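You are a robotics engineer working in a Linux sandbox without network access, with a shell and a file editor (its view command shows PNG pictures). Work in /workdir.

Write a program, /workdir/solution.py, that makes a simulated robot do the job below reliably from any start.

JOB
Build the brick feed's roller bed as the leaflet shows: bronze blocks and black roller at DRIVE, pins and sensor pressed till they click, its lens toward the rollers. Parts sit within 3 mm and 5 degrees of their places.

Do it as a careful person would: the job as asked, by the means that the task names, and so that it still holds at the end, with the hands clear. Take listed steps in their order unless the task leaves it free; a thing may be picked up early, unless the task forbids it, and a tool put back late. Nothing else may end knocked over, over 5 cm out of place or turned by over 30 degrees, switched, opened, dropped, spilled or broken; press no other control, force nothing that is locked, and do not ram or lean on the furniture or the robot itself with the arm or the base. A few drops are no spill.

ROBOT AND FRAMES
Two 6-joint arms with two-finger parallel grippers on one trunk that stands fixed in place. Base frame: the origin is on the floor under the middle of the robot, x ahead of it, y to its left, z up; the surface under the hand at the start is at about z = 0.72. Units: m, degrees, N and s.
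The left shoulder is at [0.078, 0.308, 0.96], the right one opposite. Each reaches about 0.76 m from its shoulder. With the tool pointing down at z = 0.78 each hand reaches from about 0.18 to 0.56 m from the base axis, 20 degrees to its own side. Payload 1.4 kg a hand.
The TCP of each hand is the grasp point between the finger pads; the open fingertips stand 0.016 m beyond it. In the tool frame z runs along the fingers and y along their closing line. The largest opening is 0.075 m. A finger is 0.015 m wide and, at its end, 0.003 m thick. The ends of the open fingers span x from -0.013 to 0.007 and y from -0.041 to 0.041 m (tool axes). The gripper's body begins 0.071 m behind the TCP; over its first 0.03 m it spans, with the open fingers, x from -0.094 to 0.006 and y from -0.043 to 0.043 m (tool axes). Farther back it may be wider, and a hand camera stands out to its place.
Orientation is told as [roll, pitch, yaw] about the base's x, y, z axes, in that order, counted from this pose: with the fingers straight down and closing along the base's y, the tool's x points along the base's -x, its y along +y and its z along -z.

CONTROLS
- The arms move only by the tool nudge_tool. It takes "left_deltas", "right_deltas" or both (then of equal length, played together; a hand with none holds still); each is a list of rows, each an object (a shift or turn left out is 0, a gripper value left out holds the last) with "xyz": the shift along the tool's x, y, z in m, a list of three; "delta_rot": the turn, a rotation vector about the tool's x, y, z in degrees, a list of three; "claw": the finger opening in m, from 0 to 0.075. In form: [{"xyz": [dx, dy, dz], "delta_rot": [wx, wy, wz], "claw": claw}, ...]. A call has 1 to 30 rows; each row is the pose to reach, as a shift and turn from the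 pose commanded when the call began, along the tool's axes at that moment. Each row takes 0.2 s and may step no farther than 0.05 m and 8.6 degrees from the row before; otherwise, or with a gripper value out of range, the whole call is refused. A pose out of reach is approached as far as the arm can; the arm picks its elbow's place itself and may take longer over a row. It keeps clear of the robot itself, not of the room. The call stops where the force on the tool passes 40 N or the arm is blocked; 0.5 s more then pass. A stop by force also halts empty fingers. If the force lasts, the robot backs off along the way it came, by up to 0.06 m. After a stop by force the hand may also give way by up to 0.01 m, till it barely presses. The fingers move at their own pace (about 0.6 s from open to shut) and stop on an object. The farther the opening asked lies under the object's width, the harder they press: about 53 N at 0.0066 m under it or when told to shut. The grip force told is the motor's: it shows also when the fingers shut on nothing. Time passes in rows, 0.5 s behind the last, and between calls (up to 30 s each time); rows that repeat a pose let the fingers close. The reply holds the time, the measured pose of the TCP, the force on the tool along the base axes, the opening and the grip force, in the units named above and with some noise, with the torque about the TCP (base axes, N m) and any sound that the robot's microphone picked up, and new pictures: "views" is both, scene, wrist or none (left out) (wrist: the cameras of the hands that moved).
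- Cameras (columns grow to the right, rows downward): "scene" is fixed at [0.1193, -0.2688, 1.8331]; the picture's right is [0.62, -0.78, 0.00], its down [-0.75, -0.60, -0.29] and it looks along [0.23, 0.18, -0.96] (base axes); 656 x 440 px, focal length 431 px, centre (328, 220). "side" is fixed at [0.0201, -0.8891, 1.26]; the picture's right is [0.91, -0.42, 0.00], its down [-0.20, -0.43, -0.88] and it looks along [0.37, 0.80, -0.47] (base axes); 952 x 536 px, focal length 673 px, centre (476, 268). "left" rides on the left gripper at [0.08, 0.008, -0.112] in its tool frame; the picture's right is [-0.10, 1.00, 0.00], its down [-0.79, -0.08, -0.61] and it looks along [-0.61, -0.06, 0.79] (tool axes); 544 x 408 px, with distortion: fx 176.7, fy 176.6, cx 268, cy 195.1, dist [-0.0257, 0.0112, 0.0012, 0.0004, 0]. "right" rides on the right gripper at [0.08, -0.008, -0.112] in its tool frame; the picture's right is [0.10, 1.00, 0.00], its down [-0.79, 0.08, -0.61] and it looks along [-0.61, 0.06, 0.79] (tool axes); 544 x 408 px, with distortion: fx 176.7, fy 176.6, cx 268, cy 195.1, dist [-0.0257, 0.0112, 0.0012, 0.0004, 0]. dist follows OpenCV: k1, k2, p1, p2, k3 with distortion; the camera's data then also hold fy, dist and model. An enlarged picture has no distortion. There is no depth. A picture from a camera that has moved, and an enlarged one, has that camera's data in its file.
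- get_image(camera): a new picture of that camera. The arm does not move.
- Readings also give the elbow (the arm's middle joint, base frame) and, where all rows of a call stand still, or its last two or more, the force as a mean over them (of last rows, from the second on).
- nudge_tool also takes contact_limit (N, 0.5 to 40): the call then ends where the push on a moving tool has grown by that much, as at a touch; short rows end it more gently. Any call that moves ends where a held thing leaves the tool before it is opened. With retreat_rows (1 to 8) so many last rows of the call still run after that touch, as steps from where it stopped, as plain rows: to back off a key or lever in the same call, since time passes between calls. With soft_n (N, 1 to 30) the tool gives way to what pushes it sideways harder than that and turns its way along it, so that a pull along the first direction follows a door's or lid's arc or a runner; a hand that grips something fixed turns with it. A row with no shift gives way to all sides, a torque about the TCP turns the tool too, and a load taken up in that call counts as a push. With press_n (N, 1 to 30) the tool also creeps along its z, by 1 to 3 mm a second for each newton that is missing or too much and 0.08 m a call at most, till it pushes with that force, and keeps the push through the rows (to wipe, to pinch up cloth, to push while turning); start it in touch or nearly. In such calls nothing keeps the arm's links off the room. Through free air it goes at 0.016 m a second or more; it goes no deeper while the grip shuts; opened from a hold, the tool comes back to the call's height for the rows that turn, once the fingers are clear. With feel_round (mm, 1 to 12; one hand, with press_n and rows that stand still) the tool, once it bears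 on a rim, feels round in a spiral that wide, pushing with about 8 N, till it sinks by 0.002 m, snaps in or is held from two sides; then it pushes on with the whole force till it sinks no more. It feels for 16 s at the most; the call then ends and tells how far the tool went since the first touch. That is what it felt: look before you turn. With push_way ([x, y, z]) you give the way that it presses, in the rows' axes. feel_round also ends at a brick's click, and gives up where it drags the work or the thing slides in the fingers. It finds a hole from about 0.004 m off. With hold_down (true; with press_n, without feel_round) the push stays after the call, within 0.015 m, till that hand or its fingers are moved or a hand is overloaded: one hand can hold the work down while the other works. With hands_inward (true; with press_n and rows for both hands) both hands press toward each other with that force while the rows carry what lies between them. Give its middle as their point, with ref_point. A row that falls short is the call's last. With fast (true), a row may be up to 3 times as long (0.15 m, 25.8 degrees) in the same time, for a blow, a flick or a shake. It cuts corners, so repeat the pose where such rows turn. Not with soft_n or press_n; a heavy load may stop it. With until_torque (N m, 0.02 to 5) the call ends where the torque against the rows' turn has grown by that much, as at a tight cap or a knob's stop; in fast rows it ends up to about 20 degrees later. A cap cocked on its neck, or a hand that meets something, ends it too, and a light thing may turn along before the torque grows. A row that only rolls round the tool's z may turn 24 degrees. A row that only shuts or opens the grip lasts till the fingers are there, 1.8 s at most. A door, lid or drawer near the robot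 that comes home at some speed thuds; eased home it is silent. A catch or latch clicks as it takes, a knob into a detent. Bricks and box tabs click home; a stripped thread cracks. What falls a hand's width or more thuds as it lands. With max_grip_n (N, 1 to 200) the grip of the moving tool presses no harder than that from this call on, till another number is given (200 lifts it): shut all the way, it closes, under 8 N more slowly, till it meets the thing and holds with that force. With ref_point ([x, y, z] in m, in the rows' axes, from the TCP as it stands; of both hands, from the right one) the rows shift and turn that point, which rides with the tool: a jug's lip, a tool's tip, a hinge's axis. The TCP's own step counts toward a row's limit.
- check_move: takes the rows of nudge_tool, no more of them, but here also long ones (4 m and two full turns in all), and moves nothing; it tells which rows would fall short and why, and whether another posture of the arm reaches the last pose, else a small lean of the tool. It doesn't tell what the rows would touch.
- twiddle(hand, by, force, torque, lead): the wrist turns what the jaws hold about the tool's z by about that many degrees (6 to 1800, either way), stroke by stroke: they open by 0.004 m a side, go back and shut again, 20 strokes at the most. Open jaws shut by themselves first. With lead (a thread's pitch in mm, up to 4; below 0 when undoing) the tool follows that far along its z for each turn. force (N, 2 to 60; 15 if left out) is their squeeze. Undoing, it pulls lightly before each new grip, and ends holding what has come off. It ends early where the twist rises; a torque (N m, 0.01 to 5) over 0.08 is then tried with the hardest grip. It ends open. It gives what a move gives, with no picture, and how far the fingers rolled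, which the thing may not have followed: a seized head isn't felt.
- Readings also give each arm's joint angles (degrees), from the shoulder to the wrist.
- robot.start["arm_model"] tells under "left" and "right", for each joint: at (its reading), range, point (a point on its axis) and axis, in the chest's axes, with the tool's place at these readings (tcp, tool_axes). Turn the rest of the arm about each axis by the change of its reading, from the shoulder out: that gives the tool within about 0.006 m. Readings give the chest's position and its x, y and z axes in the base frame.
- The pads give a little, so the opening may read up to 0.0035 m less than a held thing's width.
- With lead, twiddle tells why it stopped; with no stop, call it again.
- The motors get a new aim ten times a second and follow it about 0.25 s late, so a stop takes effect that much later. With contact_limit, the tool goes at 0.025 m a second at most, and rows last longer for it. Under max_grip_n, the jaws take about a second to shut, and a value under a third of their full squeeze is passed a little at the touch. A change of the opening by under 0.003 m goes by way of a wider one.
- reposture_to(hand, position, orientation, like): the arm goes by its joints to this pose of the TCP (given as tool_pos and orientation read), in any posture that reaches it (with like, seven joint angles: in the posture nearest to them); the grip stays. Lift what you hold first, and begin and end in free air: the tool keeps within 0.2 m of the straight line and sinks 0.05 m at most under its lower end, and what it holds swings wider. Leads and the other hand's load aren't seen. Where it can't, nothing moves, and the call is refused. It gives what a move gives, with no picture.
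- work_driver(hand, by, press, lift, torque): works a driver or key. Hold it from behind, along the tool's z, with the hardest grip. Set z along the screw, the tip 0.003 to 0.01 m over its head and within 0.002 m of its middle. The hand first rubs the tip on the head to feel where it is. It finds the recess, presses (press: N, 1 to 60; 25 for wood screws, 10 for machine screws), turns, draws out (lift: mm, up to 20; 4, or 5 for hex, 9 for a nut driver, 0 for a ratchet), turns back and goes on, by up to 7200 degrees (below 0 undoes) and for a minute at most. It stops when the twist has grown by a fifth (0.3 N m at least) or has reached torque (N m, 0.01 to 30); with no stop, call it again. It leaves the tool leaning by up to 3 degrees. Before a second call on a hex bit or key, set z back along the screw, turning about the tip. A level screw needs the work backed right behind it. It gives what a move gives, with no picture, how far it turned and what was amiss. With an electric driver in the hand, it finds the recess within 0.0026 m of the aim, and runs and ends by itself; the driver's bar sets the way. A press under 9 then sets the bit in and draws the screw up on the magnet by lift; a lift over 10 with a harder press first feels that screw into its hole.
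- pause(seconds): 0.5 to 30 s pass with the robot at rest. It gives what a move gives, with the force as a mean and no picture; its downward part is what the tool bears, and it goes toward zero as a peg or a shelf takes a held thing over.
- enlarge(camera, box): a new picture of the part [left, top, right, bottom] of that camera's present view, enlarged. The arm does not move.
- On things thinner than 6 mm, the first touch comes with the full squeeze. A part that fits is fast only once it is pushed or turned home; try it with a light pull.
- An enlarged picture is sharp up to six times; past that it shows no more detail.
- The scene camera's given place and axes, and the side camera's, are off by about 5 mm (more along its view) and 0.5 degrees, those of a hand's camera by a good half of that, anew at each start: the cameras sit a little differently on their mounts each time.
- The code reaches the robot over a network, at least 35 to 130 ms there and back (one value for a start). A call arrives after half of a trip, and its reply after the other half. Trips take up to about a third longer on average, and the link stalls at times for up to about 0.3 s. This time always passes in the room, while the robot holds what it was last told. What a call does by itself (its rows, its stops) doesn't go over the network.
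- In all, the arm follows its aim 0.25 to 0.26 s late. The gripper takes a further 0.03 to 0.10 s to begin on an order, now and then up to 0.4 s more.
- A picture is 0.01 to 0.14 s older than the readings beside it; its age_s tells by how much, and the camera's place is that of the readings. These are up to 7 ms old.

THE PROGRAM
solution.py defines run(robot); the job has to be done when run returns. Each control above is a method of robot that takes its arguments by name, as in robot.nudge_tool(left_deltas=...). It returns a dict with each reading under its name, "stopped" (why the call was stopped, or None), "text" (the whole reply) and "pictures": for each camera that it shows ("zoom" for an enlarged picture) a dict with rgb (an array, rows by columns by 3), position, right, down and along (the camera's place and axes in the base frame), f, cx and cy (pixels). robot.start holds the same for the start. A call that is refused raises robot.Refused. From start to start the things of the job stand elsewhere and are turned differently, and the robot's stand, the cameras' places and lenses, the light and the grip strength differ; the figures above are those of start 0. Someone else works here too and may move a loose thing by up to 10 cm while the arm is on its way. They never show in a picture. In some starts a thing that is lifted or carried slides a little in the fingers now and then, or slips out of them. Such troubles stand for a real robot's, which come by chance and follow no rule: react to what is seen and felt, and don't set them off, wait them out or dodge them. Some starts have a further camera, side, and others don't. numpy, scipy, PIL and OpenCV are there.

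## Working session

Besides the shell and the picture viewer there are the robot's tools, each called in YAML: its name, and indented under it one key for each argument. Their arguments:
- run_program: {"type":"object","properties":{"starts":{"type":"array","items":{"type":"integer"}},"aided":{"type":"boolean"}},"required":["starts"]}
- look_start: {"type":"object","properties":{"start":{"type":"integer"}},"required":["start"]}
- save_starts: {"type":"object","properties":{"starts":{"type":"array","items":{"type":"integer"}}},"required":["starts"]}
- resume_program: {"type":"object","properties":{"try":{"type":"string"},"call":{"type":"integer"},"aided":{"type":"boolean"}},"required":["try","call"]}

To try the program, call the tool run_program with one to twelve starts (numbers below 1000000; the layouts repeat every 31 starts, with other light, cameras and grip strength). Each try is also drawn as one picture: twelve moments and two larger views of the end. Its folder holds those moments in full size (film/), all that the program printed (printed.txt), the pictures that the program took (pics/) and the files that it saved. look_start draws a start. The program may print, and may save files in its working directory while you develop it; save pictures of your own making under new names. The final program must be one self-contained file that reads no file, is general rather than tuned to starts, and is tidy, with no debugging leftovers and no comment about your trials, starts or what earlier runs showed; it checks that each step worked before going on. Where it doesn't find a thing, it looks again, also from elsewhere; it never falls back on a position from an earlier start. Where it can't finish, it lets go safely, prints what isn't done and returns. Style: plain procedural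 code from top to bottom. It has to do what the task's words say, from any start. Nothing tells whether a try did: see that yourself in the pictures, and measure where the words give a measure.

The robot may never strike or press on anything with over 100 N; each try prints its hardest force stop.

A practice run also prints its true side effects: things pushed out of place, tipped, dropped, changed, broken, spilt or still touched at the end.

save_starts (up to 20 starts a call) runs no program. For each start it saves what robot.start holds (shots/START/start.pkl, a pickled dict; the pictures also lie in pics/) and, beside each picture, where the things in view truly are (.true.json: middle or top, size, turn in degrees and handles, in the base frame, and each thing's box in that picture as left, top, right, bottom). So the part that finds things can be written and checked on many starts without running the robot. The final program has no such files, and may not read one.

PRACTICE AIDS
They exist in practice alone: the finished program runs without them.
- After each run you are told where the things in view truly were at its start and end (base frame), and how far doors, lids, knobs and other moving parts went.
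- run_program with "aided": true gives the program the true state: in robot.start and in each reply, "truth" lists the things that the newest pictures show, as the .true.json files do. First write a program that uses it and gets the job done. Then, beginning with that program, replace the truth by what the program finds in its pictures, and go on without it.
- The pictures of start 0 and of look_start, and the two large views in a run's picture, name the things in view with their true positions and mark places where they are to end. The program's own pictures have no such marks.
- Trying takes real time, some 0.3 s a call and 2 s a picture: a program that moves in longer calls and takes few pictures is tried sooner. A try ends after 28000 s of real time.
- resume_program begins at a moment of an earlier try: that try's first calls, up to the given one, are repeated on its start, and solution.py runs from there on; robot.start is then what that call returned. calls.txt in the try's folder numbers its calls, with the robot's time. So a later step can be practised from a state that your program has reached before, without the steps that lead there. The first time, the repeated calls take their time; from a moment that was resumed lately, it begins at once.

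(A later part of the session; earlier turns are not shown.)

View /workdir/x.png

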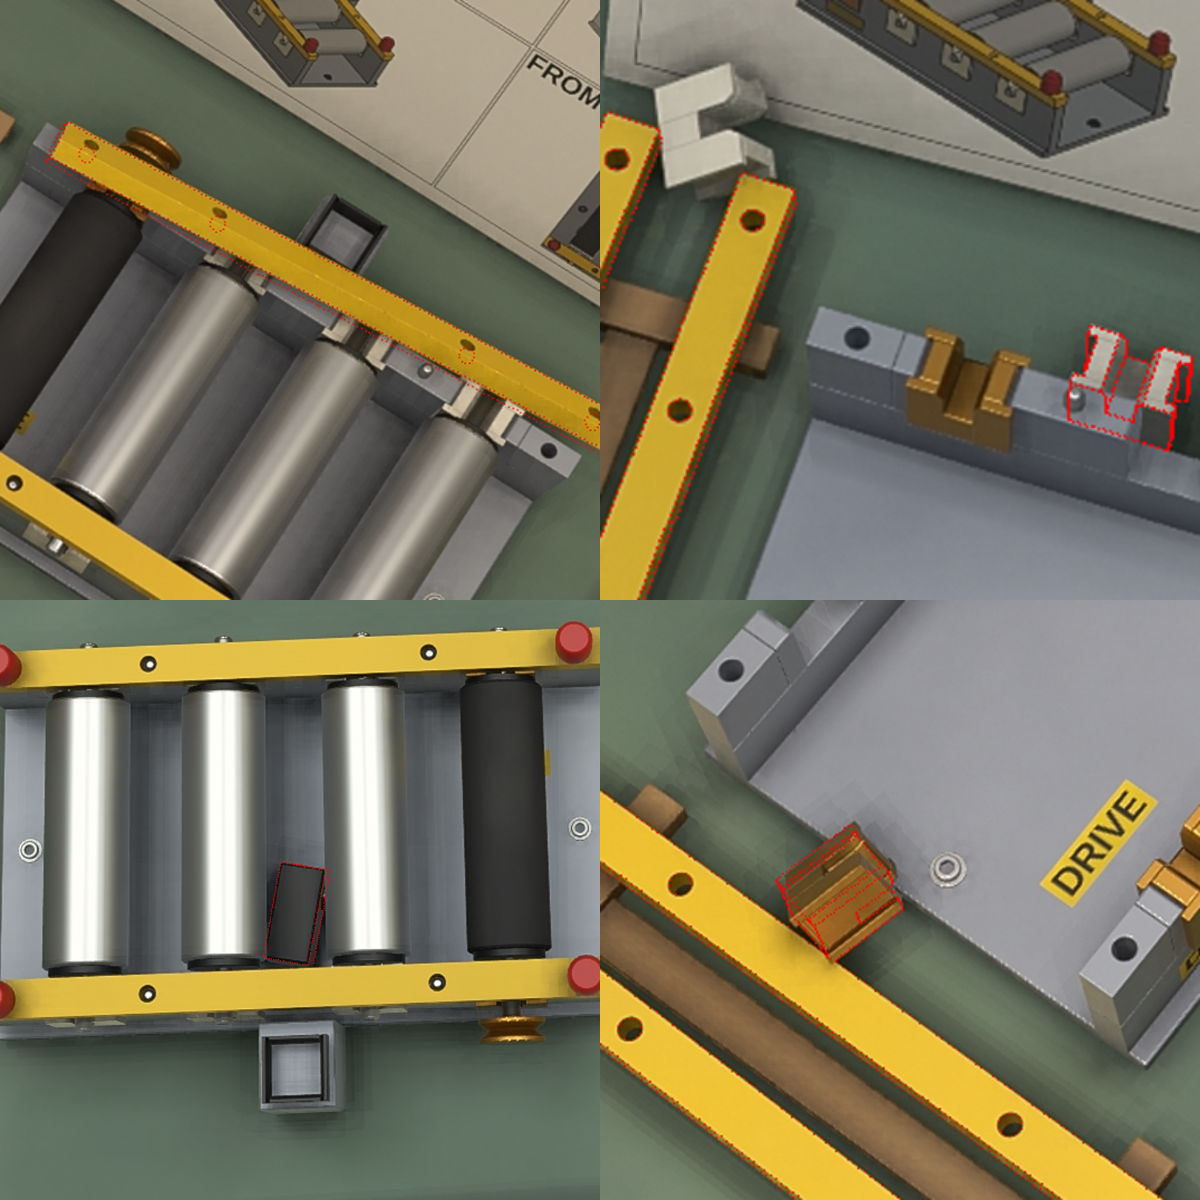

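```bash
cd /workdir; ls; ls src old; wc -l src/*.py; cat b.sh
```

```text
__pycache__
a.txt
b.sh
b.txt
dev.py
dims2.py
drops.py
ed.py
err1.py
err2.py
ex1.py
ex_rake.py
f1.py
f2.py
f3.py
f4.py
f5.py
fit2.py
fitdims.py
frameP.pkl
gm.py
gp.py
ids.py
j1.py
j2.py
j3.py
j4.py
j5.py
j6.py
kin.py
lib0.py
mc.py
mc.txt
mc_nylon_block.png
mc_pin.png
mc_sensor.png
mem.py
mk.py
mont.py
old
pics
q1.py
q2.py
q3.py
q4.py
q5.py
q6.py
q7.py
q8.py
r1.py
rk.py
rs.py
runs
s1.py
shots
solution.py
src
start0
t.py
t2.py
t3.py
tt.sh
x.png
x.py
x0.py
x1.py
x2.py
x3.py
x4.py
old:
fing.py
j1.py
src14
src15
src16
src18
src19
src22
src25
t1.py
tri.py

src:
arm.py
geo.py
hooks.py
job.py
motion.py
plan.py
room.py
scene.py
see.py
survey.py
things.py
    56 src/arm.py
   140 src/geo.py
    64 src/hooks.py
   523 src/job.py
   251 src/motion.py
   292 src/plan.py
    79 src/room.py
   143 src/scene.py
   203 src/see.py
   278 src/survey.py
   107 src/things.py
  2136 total
#!/bin/sh
# b.sh [state file|-] [extra.py] : development build
cd /workdir; cat src/geo.py src/see.py src/arm.py src/things.py src/survey.py src/room.py src/motion.py src/scene.py src/plan.py src/job.py $2 src/hooks.py > solution.py
if [ -f "$1" ]; then echo "RESUME='$(base64 -w0 $1)'; RESUME_CALL=$(basename $1 .z | tr -d a-z)" >> solution.py; else echo "RESUME=None" >> solution.py; fi
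python -m py_compile solution.py
```

```bash
cd /workdir; cat src/geo.py src/see.py src/arm.py
```

```text
import contextlib
import functools
import itertools

import cv2
import numpy as np
from scipy.spatial import ConvexHull
from scipy.spatial.transform import Rotation

MM = 0.001
DEG = np.pi / 180
EX, EY, EZ = np.eye(3)


# ------------------------------------------------------------------ poses

def pose(position=(0, 0, 0), axes=np.eye(3)):
    T = np.eye(4)
    T[:3, :3], T[:3, 3] = axes, position
    return T


def turn(axis, degrees):
    return pose(axes=Rotation.from_rotvec(np.asarray(axis, float) * degrees * DEG).as_matrix())


def shift(x=0.0, y=0.0, z=0.0):
    """A shift given in millimetres."""
    return pose(np.array([x, y, z], float) * MM)


def turned(T, axis, degrees):
    """The pose T, turned on the spot round an axis of the base."""
    return pose(T[:3, 3]) @ turn(axis, degrees) @ pose(axes=T[:3, :3])


def inverse(T):
    return pose(-T[:3, :3].T @ T[:3, 3], T[:3, :3].T)


def carry(T, points):
    return np.asarray(points) @ T[:3, :3].T + T[:3, 3]


def twist_pose(twist):
    return pose(twist[:3], Rotation.from_rotvec(twist[3:]).as_matrix())


def pose_twist(T):
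    return np.r_[T[:3, 3], Rotation.from_matrix(T[:3, :3]).as_rotvec()]


def unit(v):
    return v / (np.linalg.norm(v, axis=-1, keepdims=True) + 1e-12)


# ------------------------------------------------------------------ shapes (in millimetres)

def box(x, y, z):
    return np.array(list(itertools.product(x, y, z)), float)


def rod(profile, axis=2, at=(0, 0, 0), sides=24):
    """A turned piece from (place along the axis, radius) pairs."""
    a = np.arange(sides) * 2 * np.pi / sides
    points = np.vstack([np.c_[r * np.cos(a), r * np.sin(a), np.full(sides, h)] for h, r in profile])
    return np.roll(points, axis + 1, axis=1) + at


def ring(x, y, z, radius, sides=12):
    a = np.arange(sides + 1) * 2 * np.pi / sides
    return np.c_[x + radius * np.cos(a), y + radius * np.sin(a), np.full(sides + 1, z)]


def depth_in(shape, points):
    """Distance of points from each convex piece of a shape; below zero inside."""
    return np.maximum.reduceat(points @ shape["planes"][:, :3].T + shape["planes"][:, 3], shape["first"], axis=1)


def make_shape(pieces, lines=(), step=2.0, edges=True):
    """Convex pieces and drawn lines, with sample points along every edge that can show."""
    planes, first, rows = [], [], []
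    for piece in pieces:
        hull = ConvexHull(piece * MM)
        first.append(sum(map(len, planes)))
        planes.append(hull.equations[np.unique(np.round(hull.equations, 5), axis=0, return_index=True)[1]])
        for face, others in enumerate(hull.neighbors if edges else ()):
            for corner, other in enumerate(others):
                n1, n2 = hull.equations[face, :3], hull.equations[other, :3]
                if other > face and n1 @ n2 < 0.9999:
                    rows.append((*hull.points[np.delete(hull.simplices[face], corner)], n1, n2, False))
    for line in lines:
        rows += [(a * MM, b * MM, EZ, EZ, True) for a, b in zip(line[:-1], line[1:])]
    shape = {"planes": np.vstack(planes), "first": np.array(first), "pieces": [p * MM for p in pieces]}
    corners = np.vstack(shape["pieces"])
    shape["middle"] = (corners.min(0) + corners.max(0)) / 2
    shape["radius"] = np.linalg.norm(corners - shape["middle"], axis=1).max()
    if not edges:
        return shape
    samples = []
    for a, b, n1, n2, drawn in rows:
        count = max(1, int(np.linalg.norm(b - a) / (step * MM)))
        samples += [np.r_[a + (b - a) * (k + 0.5) / count, unit(b - a), n1, n2, drawn] for k in range(count)]
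    s = np.array(samples)
    points, tangent, n1, n2, drawn = s[:, :3], s[:, 3:6], s[:, 6:9], s[:, 9:12], s[:, 12] > 0
    rounded = (n1 * n2).sum(1) > np.cos(33 * DEG)
    across = np.cross(tangent, n1)
    filled = sum(depth_in(shape, points + 0.2 * MM * (np.cos(a) * n1 + np.sin(a) * across)).min(1) < 0
                 for a in (np.arange(16) + 0.31) * np.pi / 8)
    keep = drawn | np.where(rounded, filled <= 8, (filled != 8) & (filled < 15))
    shape.update(points=points[keep], tangent=tangent[keep], n1=n1[keep], n2=n2[keep], rounded=(rounded & ~drawn)[keep])
    return shape


def joined(things, origin):
    """One shape, told at the pose origin, from several (shape, pose) things."""
    placed = [(shape, inverse(origin) @ T) for shape, T in things]
    whole = make_shape([carry(T, piece) / MM for shape, T in placed for piece in shape["pieces"]], edges=False)
    whole.update({key: np.vstack([shape[key] @ T[:3, :3].T for shape, T in placed]) for key in ("tangent", "n1", "n2")})
    return dict(whole, points=np.vstack([carry(T, shape["points"]) for shape, T in placed]), rounded=np.hstack([shape["rounded"] for shape, _ in placed]))


def hidden(eye, points, things):
    """Which points one of the (shape, pose) things hides from the eye."""
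    out = np.zeros(len(points), bool)
    for shape, T in things:
        back = inverse(T)
        e, p = carry(back, eye), carry(back, points)
        way = unit(e - p)
        to_middle = shape["middle"] - p
        near = np.flatnonzero(~out & (np.linalg.norm(np.cross(to_middle, way), axis=1) < shape["radius"]))
        if not len(near):
            continue
        normal, offset = shape["planes"][:, :3], shape["planes"][:, 3] + 0.05 * MM
        gap, rate = (p[near] + 0.4 * MM * way[near]) @ normal.T + offset, (e - p[near]) @ normal.T
        t = -gap / np.where(np.abs(rate) < 1e-12, 1e-12, rate)
        enter = np.maximum.reduceat(np.where(rate < 0, t, 0), shape["first"], axis=1)
        leave = np.minimum.reduceat(np.where(rate >= 0, t, 1), shape["first"], axis=1)
        out[near] = (np.maximum(enter, 0) < np.minimum(leave, 1)).any(1)
    return out


# ------------------------------------------------------------------ pictures

def camera_pose(picture):
    u, _, vt = np.linalg.svd(np.c_[picture["right"], picture["down"], picture["along"]])
    return pose(picture["position"], u @ vt)


def make_view(picture, T=None):
    """A picture with the pose T that its camera is believed to have."""
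    return {"rgb": picture["rgb"], "T": camera_pose(picture) if T is None else T, "dist": picture.get("dist"),
            "f": np.array([picture["f"], picture.get("fy", picture["f"])]),
            "c": np.array([picture["cx"], picture["cy"]]) - 0.5, "memo": {}}


def project(view, points):
    q = carry(inverse(view["T"]), points)
    xy = q[..., :2] / np.maximum(q[..., 2:], 1e-3)
    if view["dist"] is not None:
        k1, k2, p1, p2 = view["dist"][:4]
        x, y = np.moveaxis(np.clip(xy, -3, 3), -1, 0)
        r2 = x * x + y * y
        radial = 1 + k1 * r2 + k2 * r2 * r2
        xy = np.stack([x * radial + 2 * p1 * x * y + p2 * (r2 + 2 * x * x),
                       y * radial + p1 * (r2 + 2 * y * y) + 2 * p2 * x * y], -1)
    return xy * view["f"] + view["c"]


def on_level(view, pixels, z):
    """Where the rays through pixels of an undistorted view meet the level z."""
    xy = (np.asarray(pixels, float) - view["c"]) / view["f"]
    rays = np.concatenate([xy, np.ones_like(xy[..., :1])], -1) @ view["T"][:3, :3].T
    return view["T"][:3, 3] + rays * (z - view["T"][2, 3]) / rays[..., 2:]


def in_view(view, uv, margin=3):
    h, w = view["rgb"].shape[:2]
    return (uv[..., 0] > margin) & (uv[..., 0] < w - 1 - margin) & (uv[..., 1] > margin) & (uv[..., 1] < h - 1 - margin)


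def sample(image, uv):
    uv = uv.astype(np.float32)
    return cv2.remap(image, uv[..., 0], uv[..., 1], cv2.INTER_LINEAR, borderMode=cv2.BORDER_REPLICATE)


def tones(view):
    """The picture on a scale where dark and bright edges weigh alike."""
    if "tones" not in view["memo"]:
        view["memo"]["tones"] = 100 * np.log(cv2.GaussianBlur(view["rgb"].astype(np.float32), (0, 0), 0.7) + 60)
    return view["memo"]["tones"]


def edge_distances(view):
    """For each of 12 directions, how far each pixel is from an edge that runs that way."""
    if "edges" not in view["memo"]:
        image = tones(view)
        gx, gy = cv2.Sobel(image, cv2.CV_32F, 1, 0) / 8, cv2.Sobel(image, cv2.CV_32F, 0, 1) / 8
        angle = 0.5 * np.arctan2(2 * (gx * gy).mean(2), (gx * gx - gy * gy).mean(2))
        size = np.sqrt((gx * gx + gy * gy).mean(2))
        floor = max(1.2, 2.6 * np.median(size))
        thin = cv2.Canny((50 * size * np.cos(angle)).astype(np.int16), (50 * size * np.sin(angle)).astype(np.int16),
                         50 * floor, 75 * floor, L2gradient=True) > 0
        maps = [cv2.distanceTransform((~(thin & (np.abs(np.sin(angle - k * np.pi / 12)) < 0.29))).astype(np.uint8),
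                                      cv2.DIST_L2, 3) for k in range(12)]
        view["memo"]["edges"] = np.minimum(np.array(maps), 100)
        view["memo"]["floor"] = floor
    return view["memo"]["edges"]


def outline(view, shape, T, others, most=600):
    """The visible edge points of a shape at T: their indices, pixels, picture normals and pixel motion per twist."""
    eye = view["T"][:3, 3]
    to_eye = carry(inverse(T), eye) - shape["points"]
    show = ~shape["rounded"] | ((to_eye * shape["n1"]).sum(1) * (to_eye * shape["n2"]).sum(1) < 0)
    show &= np.abs((unit(to_eye) * shape["tangent"]).sum(1)) < 0.97
    world = carry(T, shape["points"])
    show &= in_view(view, project(view, world)) & ((world - eye) @ view["T"][:3, 2] > 0.02)
    index = np.flatnonzero(show)
    if len(index) > 3 * most:
        index = np.sort(np.random.default_rng(0).choice(index, 3 * most, replace=False))
    index = index[~hidden(eye, world[index], [(shape, T)] + list(others))]
    index = index[np.linspace(0, len(index) - 1, min(most, len(index))).astype(int)]
    local, world = shape["points"][index], world[index]
    uv = project(view, world)
    slope = np.stack([(project(view, world + 1e-4 * axis) - uv) / 1e-4 for axis in T[:3, :3].T], -1)
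    along = unit(np.einsum("nij,nj->ni", slope, shape["tangent"][index]))
    return {"index": index, "uv": uv, "normal": np.c_[-along[:, 1], along[:, 0]], "local": local,
            "motion": np.concatenate([slope, np.cross(local[:, None, :], slope)], 2)}


def edge_offsets(view, line, reach):
    """Offsets and strengths of the edges found along each normal of an outline."""
    edge_distances(view)
    steps = np.arange(-reach - 1, reach + 1.1, 0.5)
    normal = line["normal"]
    grid = line["uv"][:, None, :] + steps[None, :, None] * normal[:, None, :]
    along = np.c_[normal[:, 1], -normal[:, 0]][:, None, :]
    profile = sum(sample(tones(view), grid + k * along) for k in (-1.0, 0.0, 1.0)) / 3
    size = np.sqrt(((profile[:, 2:] - profile[:, :-2]) ** 2).mean(2))
    a, b, c = size[:, :-2], size[:, 1:-1], size[:, 2:]
    peak = (b >= a) & (b > c) & (b > view["memo"]["floor"])
    offset = steps[2:-2] + 0.25 * (a - c) / np.minimum(a - 2 * b + c, -1e-6) * peak
    return offset, peak * b / (b + 4)


def search_pose(view, shape, T, spread, others, rng, count=1500):
    """A coarse search round T, among twists of covariance spread, for the pose whose edges lie on the picture's."""
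    maps = edge_distances(view)
    line = outline(view, shape, T, others, 260)
    if len(line["uv"]) < 12:
        return T
    root = np.linalg.cholesky(spread + 1e-14 * np.eye(6))
    way = np.round(np.arctan2(line["normal"][:, 1], line["normal"][:, 0]) / (np.pi / 12)).astype(int) % 12
    reach = np.einsum("nij,jk->nik", line["motion"], root)
    size = np.sqrt((reach ** 2).sum((1, 2)).mean())
    h, w = maps.shape[1:]
    tries = rng.normal(size=(count, 6)) * 1.2
    tries[0] = 0
    metric = np.einsum("nij,nik->jk", reach, reach) / len(reach)
    values, axes = np.linalg.eigh(metric)
    width = max(size / 3, 1.5)
    while True:
        twists = tries @ root.T
        moved = line["local"] @ Rotation.from_rotvec(twists[:, 3:]).as_matrix().transpose(0, 2, 1) + twists[:, None, :3]
        uv = np.round(project(view, carry(T, moved))).astype(int)
        gap = maps[way, np.clip(uv[..., 1], 0, h - 1), np.clip(uv[..., 0], 0, w - 1)]
        score = (in_view(view, uv, 0) / (1 + (gap / width) ** 2)).mean(1) - 0.003 * (tries ** 2).sum(1)
        order = np.argsort(-score)
        if width <= 1.5:
            return T @ twist_pose(twists[order[0]])
        best = tries[order[:count // 25]]
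        width = max(width * 0.7, 1.49)
        jitter = rng.normal(size=(count, 6)) * np.minimum(0.45, 0.8 * width / np.sqrt(np.maximum(values, 1e-9))) @ axes.T
        jitter[:len(best)] = 0
        tries = np.tile(best, (25, 1)) + jitter


def refine_pose(views, shape, T, centre, spread, others, widths=(2.5, 1.5, 1.0, 0.7)):
    """Pulls the edges of a shape onto those of the views. Gives the pose, its covariance and the share of edges met."""
    prior = np.linalg.inv(spread + 1e-14 * np.eye(6))
    share, cover = 0.0, spread
    for width in widths:
        lines = [(view, outline(view, shape, T, others)) for view in views]
        lines = [(view, line) for view, line in lines if len(line["uv"]) > 5]
        if not lines:
            return T, spread, 0.0
        J = np.vstack([np.einsum("ni,nij->nj", line["normal"], line["motion"]) for _, line in lines])
        offset, strength = map(np.vstack, zip(*[edge_offsets(view, line, int(3 * width) + 1) for view, line in lines]))
        back, step = pose_twist(inverse(T) @ centre), np.zeros(6)
        for _ in range(6):
            weight = strength * np.exp(-0.5 * ((offset - (J @ step)[:, None]) / width) ** 2)
            total = weight.sum(1)
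            aim = (weight * offset).sum(1) / (total + 1e-9)
            trust = total / (total + 0.15) / width ** 2 * min(0.5, 40 / len(J) ** 0.85)
            cover = np.linalg.inv(J.T @ (J * trust[:, None]) + prior)
            step = cover @ (J.T @ (trust * aim) + prior @ back)
        T = T @ twist_pose(step)
        share = float((total > 0.15).sum() / max(len(total), 45))
    return T, cover, share


def locate(view, shape, T, spread, others=(), rounds=2):
    """The pose of a shape that is expected at T, as the best of a few searches."""
    found = [refine_pose([view], shape, T, T, spread, others)]
    for seed in range(rounds):
        start = search_pose(view, shape, T, spread, others, np.random.default_rng(seed))
        found.append(refine_pose([view], shape, start, T, spread, others))
    prior = np.linalg.inv(spread + 1e-14 * np.eye(6))
    away = [pose_twist(inverse(T) @ f[0]) for f in found]
    return found[int(np.argmax([f[2] - 0.002 * a @ prior @ a for f, a in zip(found, away)]))]


def spread_of(mm, degrees):
    return np.diag(np.r_[np.broadcast_to(mm, 3) * MM, np.broadcast_to(degrees, 3) * DEG] ** 2)


def spread_in(spread, source, target):
    """A covariance of twists at the pose source, told at the pose target."""
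    T = inverse(target) @ source
    R = T[:3, :3]
    A = np.block([[R, np.cross(T[:3, 3], R.T).T], [np.zeros((3, 3)), R]])
    return A @ spread @ A.T


def stitch(tiles):
    """One view from enlarged pictures of a camera that stood still."""
    views = [make_view(tile) for tile in tiles]
    T, f = views[0]["T"], views[0]["f"]
    maps = [np.diag([*f, 1]) @ T[:3, :3].T @ v["T"][:3, :3] @ np.linalg.inv([[v["f"][0], 0, v["c"][0]], [0, v["f"][1], v["c"][1]], [0, 0, 1]])
            for v in views]
    h, w = views[0]["rgb"].shape[:2]
    corners = np.vstack([cv2.perspectiveTransform(np.float64([[(0, 0), (w - 1, h - 1)]]), H)[0] for H in maps])
    low = corners.min(0)
    size = tuple(np.ceil(corners.max(0) - low).astype(int))
    inside = np.pad(np.ones((h - 4, w - 4), np.float32), 2)
    rgb, weight = np.zeros((*size[::-1], 3), np.uint8), np.zeros(size[::-1], np.float32)
    for v, H in zip(views, maps):
        H = np.array([[1, 0, -low[0]], [0, 1, -low[1]], [0, 0, 1]]) @ H
        share = cv2.warpPerspective(inside, H, size)
        rgb = cv2.blendLinear(rgb, cv2.warpPerspective(v["rgb"], H, size, flags=cv2.INTER_CUBIC), weight, share)
        weight += share
    return {"rgb": rgb, "T": T, "f": f, "c": -low, "dist": None, "memo": {}}


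# ------------------------------------------------------------------ the arms' geometry (joint angles in degrees)

SIDE = {"left": 1, "right": -1}
DOWN = np.diag([-1.0, 1.0, -1.0])
LOWEST = np.array([-100, -60, 14, -86, 8, -114])
HIGHEST = np.array([100, 110, 165, 86, 172, 114])
UPPER_ARM, FOREARM = 0.264, np.hypot(0.245, 0.06)


def chain(hand, q):
    """The tool's pose, the Jacobian per degree and the weight's torque on each joint."""
    s = SIDE[hand]
    points = np.c_[[0.06, 0.08, 0.08, 0.325, 0.325, 0.325], np.full(6, 0.3 * s), [0.92, 0.96, 1.224, 1.284, 1.21, 1.17]]
    axes = np.array([-s * EZ, EY, EY, EY, s * EX, s * EZ])
    T = np.eye(4)
    for k, angle in enumerate(q - np.array([0, 0, 90, 90, 90, 0])):
        step = pose(points[k]) @ turn(axes[k], angle) @ pose(-points[k])
        points[k], axes[k], T = carry(T, points[k]), T[:3, :3] @ axes[k], T @ step
    T = T @ pose((0.281, 0.3 * s, 1.0437), DOWN)
    masses = [(1, points[1:3].mean(0), 1.2), (2, points[2:4].mean(0), 1.0), (3, points[4], 0.45), (5, carry(T, (-0.04, 0, -0.1)), 0.9)]
    weight = [sum(np.cross(c - points[j], -9.8 * m * EZ) @ axes[j] for k, c, m in masses if k >= j) for j in range(6)]
    return T, np.vstack([np.cross(axes, T[:3, 3] - points).T, axes.T]) * DEG, np.array(weight)


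def joints_for(hand, T):
    """The joint angles for one or many tool poses, and how much longer the arm could stretch."""
    s = SIDE[hand]
    x, z = T[..., :3, 0], T[..., :3, 2]
    w = T[..., :3, 3] - 0.1663 * z - 0.044 * x - (0.06, 0.3 * s, 0.96)
    swing = np.arctan2(w[..., 1], w[..., 0])
    out = np.stack([np.cos(swing), np.sin(swing), 0 * swing], -1)
    aside = np.arcsin(np.clip(np.cross(out, z)[..., 2], -1, 1))
    pitch = np.arctan2((z * out).sum(-1), z[..., 2]) % (2 * np.pi)
    r, h = (w * out).sum(-1) - 0.02 - 0.074 * np.sin(pitch), w[..., 2] - 0.074 * np.cos(pitch)
    span = np.hypot(r, h)
    bend = np.arccos(np.clip((span ** 2 - UPPER_ARM ** 2 - FOREARM ** 2) / (2 * UPPER_ARM * FOREARM), -1, 1))
    shoulder = np.arctan2(r, h) - np.arctan2(FOREARM * np.sin(bend), UPPER_ARM + FOREARM * np.cos(bend))
    elbow = bend + np.arctan2(0.06, 0.245)
    x0 = np.cos(pitch)[..., None] * out - np.sin(pitch)[..., None] * EZ
    roll = np.arctan2((x * np.cross(z, x0)).sum(-1), (x * x0).sum(-1))
    q = np.stack([-s * swing, shoulder, elbow, pitch - shoulder - elbow, np.pi / 2 + s * aside, -s * roll], -1)
    return q / DEG, UPPER_ARM + FOREARM - span


def read_pose(reading, hand):
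    return pose(reading[hand + "_tool_pos"], Rotation.from_euler("xyz", reading[hand + "_orientation"], degrees=True).as_matrix() @ DOWN)


def read_joints(reading, hand):
    """The joint readings, with their rounding evened out by the finer reading of the tool's place."""
    q = np.delete(reading[hand + "_joint angles"], 2)
    T, J, _ = chain(hand, q)
    J = J[:3] / MM
    return q + J.T @ np.linalg.solve(J @ J.T + 4 * np.eye(3), (reading[hand + "_tool_pos"] - T[:3, 3]) / MM)
```

```bash
cd /workdir; cat src/things.py src/survey.py
```

```text
# ------------------------------------------------------------------ the frame and the parts

BENCH = 0.72
WALL_TOP = 56.0


def frame_shape():
    pieces = [box((-81.6, 81.6), (-134.5, 134.5), (0, 6.2)), box((86, 118), (-15.8, 15.8), (0, 49.9)), box((89, 115.3), (-13.45, 13.45), (49.9, 59.8))]
    holes = []
    for x in (-70, 70):
        wall = (x - 5.95, x + 5.95)
        pieces.append(box(wall, (-134.5, 134.5), (6.2, 29.9)))
        for a, b in ((-134.5, -102.3), (-77.7, -42.3), (-17.7, 17.7), (42.3, 77.7), (102.3, 134.5)):
            pieces.append(np.vstack([box(wall, (a, b), (29.9, WALL_TOP - 1.95)),
                                     box(wall, (a + 1.35 * (a > -134), b - 1.35 * (b < 134)), (WALL_TOP,))]))
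        for side in (-1, 1):
            holes.append(ring(x, 121.9 * side, WALL_TOP, 3.5))
            pieces.append(rod([(WALL_TOP, 2.95), (61, 2.95), (63.3, 1.3)], at=(x, 60 * side, 0), sides=12))
    return make_shape(pieces, holes)


def block_shape():
    pieces = [box((-4.28, 4.28), (-9.17, 9.17), (-12.75, -0.35))]
    for side in (-1, 1):
        for end, across in ((12, (-6.42, 6.42)), (15, (6.42, 9.17)), (15, (-9.17, -6.42))):
            pieces.append(np.vstack([box((4.28 * side, end * side), across, (-12.75, 9.75)), box((6.15 * side, end * side), across, (12.75,))]))
    return make_shape(pieces, step=1.0)


def roller_shape(pulley):
    pieces = [rod([(-56, 17.2), (-55, 18), (55, 18), (56, 17.2)], 0, sides=36)]
    for side in (-1, 1):
        pieces += [rod([(56 * side, 16), (59.5 * side, 16)], 0), rod([(59.5 * side, 4), (82.5 * side, 4)], 0, sides=16)]
    return make_shape(pieces + [rod([(83, 14), (95, 14)], 0)] * pulley)


FRAME = frame_shape()
BLOCK = block_shape()
BAR = make_shape([box((-134.8, 134.8), (-8.05, 8.05), (-4.9, 4.9))], [ring(x, 0, z, 3.4) for x in (-121.9, -60, 60, 121.9) for z in (-4.9, 4.9)])
PIN = make_shape([rod([(-8.3, 7.85), (5.1, 7.85), (8.3, 6.65)]), rod([(-8.3, 2.85), (-24.2, 2.85), (-28, 1.5)], sides=12)], step=1.0)
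SENSOR = make_shape([box((-9.75, 9.75), (-9.85, 9.85), (-20.6, 20.6)), rod([(9.75, 6), (12.75, 6)], 0, (0, 0, 9.5))], step=1.0)
HOLDER = make_shape([box((-84.5, 84.5), (-11.5, 11.5), (-11, 11))])
LABELS = make_shape([box((-36, -24), (70, 110), (6, 6.4)), box((-76.2, -75.8), (70, 110), (10, 23))], edges=False)
PLATFORM = make_shape([box((-100, 175), (-445, 445), (795, 865))], edges=False)

UPRIGHT, OVER = np.eye(4), turn(EX, 180)
ON_FACE, ON_END = turn(EX, 90), turn(EY, 90)
BLOCK_RESTS = [UPRIGHT, OVER, ON_FACE, ON_END]
SENSOR_RESTS = [UPRIGHT, ON_FACE, inverse(ON_FACE), inverse(ON_END), OVER, turn(EY, 83)]

# For each kind: its shape, the colours of its pieces, the ways it can rest, how many there are, its half width, how high
# its wooden stand holds it (mm) and what share of its outline is too faint to show.
KINDS = {
    "holder": dict(shape=HOLDER, colours=["wood"], rests=[UPRIGHT], count=1, half=11),
    "drive roller": dict(shape=roller_shape(1), colours=["black", "black", "steel", "black", "steel", "bronze"], rests=[UPRIGHT], count=1, half=18, stand=2),
    "steel roller": dict(shape=roller_shape(0), colours=["steel"] * 5, rests=[UPRIGHT], count=3, half=18, stand=2, faint=0.13),
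    "bar": dict(shape=BAR, colours=["yellow"], rests=[UPRIGHT], count=2, half=8, stand=8),
    "sensor": dict(shape=SENSOR, colours=["grey", "red"], rests=SENSOR_RESTS, count=1, half=10),
    "pin": dict(shape=PIN, colours=["red", "steel"], rests=[turn(EY, a) for a in (90, 0, 180, 25, 50, 115)], count=4, half=8),
    "bronze block": dict(shape=BLOCK, colours=["bronze"] * 7, rests=BLOCK_RESTS, count=2, half=9),
    "nylon block": dict(shape=BLOCK, colours=["white"] * 7, rests=BLOCK_RESTS, count=6, half=9),
}


# How a kind can be held: the closing axis, the width there, and spots (place, how far the fingertips reach past it, cost).
BLOCK_SPOTS = [((0, 0, 9), 6, 0.05), ((0, 0, 6), 6, 0), ((0, 0, -6), 6, 0.1), ((0, 0, 0), 3, 0.15), ((0, 0, 3), -3, 1.0)]
HOLDS = {
    "block": [(EX, 30, BLOCK_SPOTS), (EY, 18.5, BLOCK_SPOTS)],
    "roller": [(EY, 36, [((0, 0, 0), 9, 0), ((18, 0, 0), 9, 0.3), ((-18, 0, 0), 9, 0.3)])],
    "bar": [(EY, 16, [((x, 0, 0), depth, abs(x) / 150 + (4 - depth) / 20) for x in (0, 20, -20, 60, -60) for depth in (4, 1.5, -1)]
             + [((x, 0, 0), 4, 1.6) for x in (105, -105)])],
    "pin": [(EY, 16, [((0, 0, 0), 5.5, 0), ((0, 0, 0), 3, 0.1), ((0, 0, 3), 3.5, 0.15), ((0, 0, 0), 0.5, 0.7)]),
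            (EY, 6, [((0, 0, -18), 4, 0.8)]), (EZ, 36, [((0, 0, -10), 5, 0.8), ((0, 0, -10), 3, 1.0)])],
    "sensor": [(EY, 20, [((0, 0, 9), 7, 0), ((0, 0, 13), 6, 0.1), ((0, 0, 0), 5, 0.15), ((0, 0, -10), 6, 0.1)]),
               (EX, 20, [((0, 0, -10), 6, 0.2), ((0, 0, -14), 5, 0.3)]), (EX, 23, [((1.5, 0, 9.5), 6, 0.6)])],
}


def family(name):
    return name.split()[-1]


def corners_of(shape, T):
    return carry(T, np.vstack(shape["pieces"]))


def resting(shape, T, level):
    """The pose T, raised or lowered until the shape stands on the level."""
    return pose(EZ * (level - corners_of(shape, T)[:, 2].min())) @ T


def solids(things):
    return [(thing["shape"], thing["T"]) for thing in things]


def of_kind(things, name):
    return [thing for thing in things if thing["kind"] == name]


def near_any(T, things, millimetres):
    return any(np.linalg.norm(thing["T"][:3, 3] - T[:3, 3]) < millimetres * MM for thing in things)


def without(things, one):
    return [thing for thing in things if thing is not one]


# ------------------------------------------------------------------ finding things in a view

AREA = box((100, 980), (-640, 480), (1000 * BENCH,)) * MM
WORLD = {"things": [], "built": [], "bench colour": {}, "shunned": [], "mirages": [], "snapped": False}


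def silhouette(view, things, grow=0):
    mask = np.zeros(view["rgb"].shape[:2], np.uint8)
    for shape, T in things:
        for piece in shape["pieces"]:
            points = carry(T, piece)
            if ((points - view["T"][:3, 3]) @ view["T"][:3, 2]).min() > 0.01:
                cv2.fillConvexPoly(mask, cv2.convexHull(np.round(16 * project(view, points)).astype(np.int32)), 1, shift=4)
    return grown(mask, grow)


def disc(radius):
    return cv2.getStructuringElement(cv2.MORPH_ELLIPSE, (2 * int(round(radius)) + 1,) * 2)


def grown(mask, radius):
    return cv2.dilate(mask.astype(np.uint8), disc(radius)) > 0


def pixels_per_mm(view, point):
    return view["f"][0] * MM / max((point - view["T"][:3, 3]) @ view["T"][:3, 2], 0.05)


def bench_scale(view):
    return pixels_per_mm(view, on_level(view, np.array(view["rgb"].shape[1::-1]) / 2, BENCH))


def over_bench(view):
    """The pixels that look at the work area."""
    h, w = view["rgb"].shape[:2]
    spots, eye = on_level(view, 4 * np.indices((w // 4, h // 4)).T + 2, BENCH), view["T"][:3, 3]
    inside = ((spots[..., :2] > AREA.min(0)[:2]) & (spots[..., :2] < (WORLD["wall"], AREA[:, 1].max()))).all(2) & ((spots - eye) @ view["T"][:3, 2] > 0)
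    inside[inside] = ~hidden(eye, spots[inside], [(PLATFORM, np.eye(4))])
    return cv2.resize(inside.astype(np.uint8), (w, h), interpolation=cv2.INTER_NEAREST) > 0


def crop(view, shape, T, margin):
    """The part of a view round a shape, with a margin in millimetres."""
    uv, border = project(view, corners_of(shape, T)), margin * pixels_per_mm(view, T[:3, 3]) + 8
    h, w = view["rgb"].shape[:2]
    (x0, y0), (x1, y1) = np.clip(uv.min(0) - border, 0, (w - 16, h - 16)).astype(int), np.clip(uv.max(0) + border, 16, (w, h)).astype(int)
    return dict(view, rgb=view["rgb"][y0:max(y1, y0 + 16), x0:max(x1, x0 + 16)], c=view["c"] - (x0, y0), memo={})


def smooth_patches(view):
    """Labels of the patches that no edge crosses; 0 marks the edges."""
    slope = 0
    for channel in cv2.split(view["rgb"]):
        image = cv2.GaussianBlur(tones({"rgb": channel, "memo": {}}), (0, 0), 1.0)
        slope = np.maximum(slope, cv2.magnitude(cv2.Sobel(image, cv2.CV_32F, 1, 0), cv2.Sobel(image, cv2.CV_32F, 0, 1)) / 8)
    edges = (slope > max(0.8, 3 * np.median(slope[slope > 0]))).astype(np.uint8)
    return cv2.connectedComponents(1 - cv2.morphologyEx(edges, cv2.MORPH_CLOSE, disc(2)), connectivity=4)[1]


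def local_mean(values, mask, radius):
    """The mean of the masked values round each pixel."""
    share, total = (cv2.GaussianBlur(a[::8, ::8].astype(np.float32), (0, 0), radius / 8) for a in (mask, mask * values))
    return cv2.resize((total + 1e-4 * np.median(values)) / (share + 1e-4), values.shape[::-1])


def colour_masks(view, camera):
    """Which pixels have which colour, judged against the green of the bench. Glare counts as bench."""
    if "masks" not in view["memo"]:
        patches = smooth_patches(view)
        u, light, v = (np.log(cv2.GaussianBlur(channel.astype(np.float32), (0, 0), 0.8) + 8) for channel in cv2.split(view["rgb"]))
        u, v, light = u - light, v - light, (u + light + v) / 3
        if camera not in WORLD["bench colour"]:
            green = (u < -0.03) & (v < -0.03) & (light > 3)
            WORLD["bench colour"][camera] = np.median(u[green]), np.median(v[green])
        u, v = u - WORLD["bench colour"][camera][0], v - WORLD["bench colour"][camera][1]
        green = (np.abs(u) < 0.065) & (v > -0.14) & (v < 0.08)
        sizes = np.bincount(patches.ravel())
        greenness = np.bincount(patches[green], minlength=len(sizes)) / np.maximum(sizes, 1)
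        light -= local_mean(light, green, 80)
        bench = green | (patches > 0) & (greenness > 0.15)[patches] & (u < 0.25) & ((light > (-0.15 if camera == "scene" else 0.6)) | (u < 0.1))
        plain = ~bench & (u > 0) & (u < 0.25) & (v > -0.06) & (v < 0.27)
        view["memo"]["masks"] = {
            "bench": bench, "shade": (np.abs(u - local_mean(u, bench, 30)) < 0.08) & (v > -0.14) & (v < 0.08),
            "steel": plain, "frame": plain & (v > 0.1) & (light > -0.3), "black": plain & (light < -0.15),
            "grey": plain & (u > 0.11) & (v > 0.08) | (light < -0.6) & (u < 0.25) & (v > -0.06),
            "white": plain & (u > 0.1) & ((v < 0.095) & (light > -0.5) | (view["rgb"].min(2) > 215)),
            "wood": (u > 0.23) & (u < 0.55) & (v < 0.01) & (v > -0.36), "red": (u > 0.4) & (v > -0.1),
            "yellow": (u > 0.18) & (u < 0.42) & (v < -0.38), "bronze": (u > 0.22) & (u < 0.75) & (v < -0.3), "cloth": (u > 0.62) & (v < -0.3)}
    return view["memo"]["masks"]


def find_frame(view, masks):
    """The frame's pose as the view tells it, or None."""
    cells = np.stack(np.meshgrid(np.arange(0.25, 0.85, 0.005), np.arange(-0.5, 0.45, 0.005), [BENCH + 0.03], indexing="ij"), -1)[:, :, 0]
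    grey = sample(masks["frame"].astype(np.float32), project(view, cells))
    x, y = np.mgrid[-40:41, -40:41] * 5.0
    tries = []
    for yaw in range(-90, 90, 6):
        a, b = np.abs(x * np.cos(yaw * DEG) + y * np.sin(yaw * DEG)), np.abs(y * np.cos(yaw * DEG) - x * np.sin(yaw * DEG))
        fit = cv2.filter2D(grey, -1, 2.0 * ((a < 78) & (b < 135)) - ((a < 100) & (b < 157)), borderType=cv2.BORDER_CONSTANT)
        tries.append((fit.max(), yaw, cells.reshape(-1, 3)[fit.argmax()]))
    _, yaw, middle = max(tries, key=lambda t: t[0])
    T = pose((*middle[:2], BENCH)) @ turn(EZ, yaw)
    view = crop(view, FRAME, T, 70)
    found = [locate(view, FRAME, T @ turn(EZ, flip), spread_of(7, (0.5, 0.5, 3)), rounds=4) for flip in (0, 180)]
    T, _, share = max(found, key=lambda f: f[2])
    return T if share > 0.6 else None


def find_wall(view, masks):
    """How far ahead of the robot the bench ends."""
    spots = np.stack(np.meshgrid(np.arange(0.6, 1.0, 0.002), np.arange(-0.6, 0.48, 0.02), [BENCH]), -1)[:, :, 0]
    uv = project(view, spots)
    return np.percentile((spots[..., 0] * sample(masks["bench"].astype(np.uint8), uv) * in_view(view, uv)).max(1), 88) - 4 * MM


def stencil(view, kind, T, window, scale):
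    """For each colour of a kind, where it shows in a scaled window of the view."""
    low, size = window
    names = sorted(set(kind["colours"]))
    labels = np.zeros(size[::-1], np.uint8)
    pieces = [carry(T, piece) for piece in kind["shape"]["pieces"]]
    for k in np.argsort([-np.linalg.norm(piece.mean(0) - view["T"][:3, 3]) for piece in pieces]):
        hull = cv2.convexHull(np.round(16 * ((project(view, pieces[k]) - low) * scale - 0.5)).astype(np.int32))
        cv2.fillConvexPoly(labels, hull, names.index(kind["colours"][k]) + 1, shift=4)
    return {name: (labels == k + 1).astype(np.float32) for k, name in enumerate(names)}


def match_rests(view, votes, kind, seed):
    """For each way of resting, the pose near the pixel seed whose outline covers most of the right colours."""
    shape = kind["shape"]
    middle = on_level(view, seed, BENCH + kind["half"] * MM)
    reach = (shape["radius"] + np.linalg.norm(shape["middle"])) / MM
    per_mm = pixels_per_mm(view, middle)
    step = max(0.8, reach / 50)
    scale, half, play = 1 / (step * per_mm), int(1.3 * reach / step), int(0.75 * reach / step)
    to_window = np.array([[scale, 0, half + play - 0.5 - scale * seed[0]], [0, scale, half + play - 0.5 - scale * seed[1]]])
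    gain = {name: cv2.warpAffine(votes[name], to_window, (2 * (half + play),) * 2).astype(np.float32) - 1 for name in kind["colours"]}
    best = []
    for rest in kind["rests"]:
        tries = []
        for yaw in np.arange(0, 360 if len(set(kind["colours"])) > 1 or shape is BLOCK else 180, min(10.0, 300 / reach)):
            T = resting(shape, pose(middle) @ turn(EZ, yaw) @ rest, BENCH + 0.7 * kind.get("stand", 0) * MM)
            T[:3, 3] = on_level(view, seed, T[2, 3])
            drawn = stencil(view, kind, T, (seed - half / scale, (2 * half,) * 2), scale)
            fit = sum(cv2.matchTemplate(gain[name], drawn[name], cv2.TM_CCORR) * (1 + 3 * (name != kind["colours"][0]) * (name != "steel"))
                      for name in drawn)
            T[:3, 3] = on_level(view, seed + (np.array(cv2.minMaxLoc(fit)[3]) - play) / scale, T[2, 3])
            tries.append((fit.max(), fit.max() / sum(d.sum() for d in drawn.values()), T))
        best.append(max(tries, key=lambda t: t[0]))
    return [(gained / max(b[0] for b in best), filled, T) for gained, filled, T in best if filled > 0.25]


def sinking(shape, T, others):
    """How many millimetres deep points all over a shape are in the bench or in other things."""
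    points = carry(T, shape["pieces"][0] if shape is PIN else shape["points"][::1 + len(shape["points"]) // 500])
    near = [(other, at) for other, at in others if np.linalg.norm(carry(at, other["middle"]) - T[:3, 3]) < other["radius"] + shape["radius"] + 0.02]
    return -np.min([points[:, 2] - BENCH + 1.5 * MM] + [depth_in(other, carry(inverse(at), points)).min(1) for other, at in near], 0) / MM


def set_down(view, shape, T, others):
    """Slides a pose along the line of sight until the shape lies on something; None if nothing would hold it."""
    way = view["T"][:3, 3] - T[:3, 3]

    def sunk(lift):
        return sinking(shape, pose(way / way[2] * lift * MM) @ T, others).max() > 2

    lift = next((lift for lift in range(0, 90, 1 + (shape["radius"] > 0.05)) if not sunk(lift)), 0)
    return pose(way / way[2] * (lift + 2 * (lift > 0)) * MM) @ T if sunk(lift - 12) else None


def leanings(view, shape, T):
    """The poses of a long part that show on the same line of the picture as T, and the covariance that spans them."""
    normal = unit(np.cross(T[:3, 0], view["T"][:3, 3] - T[:3, 3]))
    spread = ray_spread(view, T, 2, 10, 2, 2) + spread_in(np.outer(*[np.r_[0, 0, 0, normal * 10 * DEG]] * 2), pose(T[:3, 3]), T)
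    poses = [turned(T, normal, tilt) for tilt in (12, -12, 24, -24, 40, -40)]
    for P in poses:
        P[:] = P @ turn(EX, -np.arctan2(P[2, 1], P[2, 2]) / DEG)
        P[:3, 3] = on_level(view, project(view, T[:3, 3]), resting(shape, P, BENCH)[2, 3])
    return poses, spread


def ray_spread(view, T, aside, along, tilt, yaw):
    """The covariance of a pose that is less sure along the line of sight (millimetres and degrees)."""
    way = np.r_[unit(view["T"][:3, 3] - T[:3, 3]), 0, 0, 0] * along * MM
    return spread_in(spread_of((aside, aside, 0.5), (tilt, tilt, yaw)) + np.outer(way, way), pose(T[:3, 3]), T)


def fit_at(view, votes, name, seed, others):
    """The thing of a kind that best explains the view near the pixel seed, or None."""
    kind, fits = KINDS[name], []
    shape, reach = kind["shape"], kind["shape"]["radius"] / MM
    for gained, filled, T in match_rests(view, votes, kind, seed):
        askew = np.abs(T[2, :3]).max() < 0.99
        usual = 0.06 * (T[2, 2] > 0.9) * (shape is not PIN) - 0.04 * askew
        T = set_down(view, shape, T, others) if gained > 0.7 else None
        if T is None:
            continue
        near = crop(view, shape, T, 25)
        spread = ray_spread(view, T, max(1.5, reach / 30), 1 + 0.4 * kind.get("stand", 0) + 2 * askew, 1 + 7 * askew, min(6, 200 / reach))
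        ways = [(*locate(near, shape, T, spread, others, 1 + (reach > 60))[::2], 0)]
        aloft = int(T[2, 3] > BENCH + 0.028)
        if "stand" in kind and filled > 0.35 and (ways[0][1] < 0.7 or aloft):
            poses, doubt = leanings(view, shape, T)
            poses = [P for P in [T] + [set_down(view, shape, P, others) for P in poses] if P is not None and P[2, 3] < T[2, 3] + 0.03]
            ways = ways[aloft:] + [(*locate(near, shape, P, spread / 2 + doubt / 4, others)[::2], doubt) for P in poses]
        for T, share, doubt in ways:
            fits.append((share + 0.5 * gained + usual - 0.12 * np.any(doubt), {"kind": name, "shape": shape, "T": T, "doubt": doubt, "sure": share + kind.get("faint", 0) + 0.5 * min(filled, 0.8)}))
    return max(fits, key=lambda f: f[0])[1] if fits else None


def find_kind(view, votes, name, count, others, least):
    """Up to count things of a kind, the surest first. For each colour the pixels vote 2 if they have it, 0 if not and 1 if they can't tell."""
    kind, found = KINDS[name], []
    per_mm = bench_scale(view)
    size = int(1.3 * kind["half"] * per_mm) | 1
    length = int(max(size, kind["shape"]["radius"] / MM * per_mm)) | 1
    colour = (votes[kind["colours"][0]] == 2).astype(np.float32)
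    dense = cv2.blur(colour, (size, size))
    merit = (dense > 0.5) * (2 + 3 * dense + 2 * cv2.blur(colour, (length, length)) - 6 * cv2.blur(colour, (4 * length, 4 * length)))
    for _ in range(count + 20):
        _, top, _, seed = cv2.minMaxLoc(merit)
        if top <= 0 or sum(thing["sure"] > 1.15 for thing in found) >= count:
            break
        cv2.circle(merit, seed, max(size, length // 3), 0, -1)
        thing = fit_at(view, votes, name, np.array(seed, float), others + solids(found))
        if thing and thing["sure"] > least:
            found.append(thing)
            covered = silhouette(view, solids([thing]), per_mm)
            merit[covered] = 0
            for vote in votes.values():
                vote[covered] = 0
    return sorted(found, key=lambda thing: -thing["sure"])[:count]


def large_areas(view, masks, blind):
    """The pixels of the leaflets and of cloth."""
    per_mm = bench_scale(view) / 2
    areas, inside = [], over_bench(view)
    for mask, least, sides in ((masks["white"] & inside, 30, 4), (masks["cloth"], 15, 8)):
        small = cv2.morphologyEx((mask & ~blind)[::2, ::2].astype(np.uint8), cv2.MORPH_CLOSE, disc(2 * per_mm))
        cv2.drawContours(small, cv2.findContours(small, cv2.RETR_EXTERNAL, cv2.CHAIN_APPROX_SIMPLE)[0], -1, 1, -1)
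        whole = np.zeros_like(small)
        for contour in cv2.findContours(cv2.morphologyEx(small, cv2.MORPH_OPEN, disc(least * per_mm)), cv2.RETR_EXTERNAL, cv2.CHAIN_APPROX_SIMPLE)[0]:
            hull = cv2.convexHull(contour)
            simple = [cv2.approxPolyN(hull, n) for n in range(sides, min(len(hull), 9))]
            cv2.fillConvexPoly(whole, next((p for p in simple if cv2.contourArea(p) < 1.03 * cv2.contourArea(hull)), hull), 1)
        areas.append(cv2.resize(cv2.dilate(whole, disc(1)), mask.shape[::-1], interpolation=cv2.INTER_NEAREST) > 0)
    return areas


def taken_pixels(view, things, colour):
    """Where known parts show something that could be taken for a colour."""
    like = {"red": ["red"], "yellow": ["yellow", "bronze"], "bronze": ["yellow", "bronze"]}.get(colour)
    return silhouette(view, [({"pieces": [piece for piece, own in zip(thing["shape"]["pieces"], KINDS[thing["kind"]]["colours"]) if not like or own in like]}, thing["T"])
                             for thing in things if thing["kind"] not in ("frame", "holder")], 2)


def find_things(view, camera, wanted, known, blind):
    """The wanted things {kind: count} in a view, apart from the known ones, from mirages and from the blind pixels."""
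    masks = colour_masks(view, camera)
    paper, cloth = large_areas(view, masks, blind)
    free = over_bench(view) & ~(blind | paper | cloth)
    on_frame = silhouette(view, solids(of_kind(known, "frame") if camera != "scene" else []), 2)
    found = []
    for bleed, (name, count) in itertools.product((0, 6), wanted.items()):
        count -= sum(thing["kind"] == name for thing in found)
        if count > 0:
            real, votes = free & ~silhouette(view, solids(of_kind(WORLD["mirages"], name)), 2), {}
            for key in set(KINDS[name]["colours"]):
                taken = taken_pixels(view, known + found, key)
                shows = masks[key] & real & ~taken & ~(on_frame & (key in ("steel", "black", "grey") and not bleed))
                shows |= grown(shows, bleed * bench_scale(view)) & real & ~taken & ~masks["bench"]
                votes[key] = 2 * shows.astype(np.uint8) + (taken & masks[key] | (taken | blind) & (bleed > 0))
            found += find_kind(view, votes, name, count, solids(known + found), 1.0 if bleed else 0.78)
    return found
```

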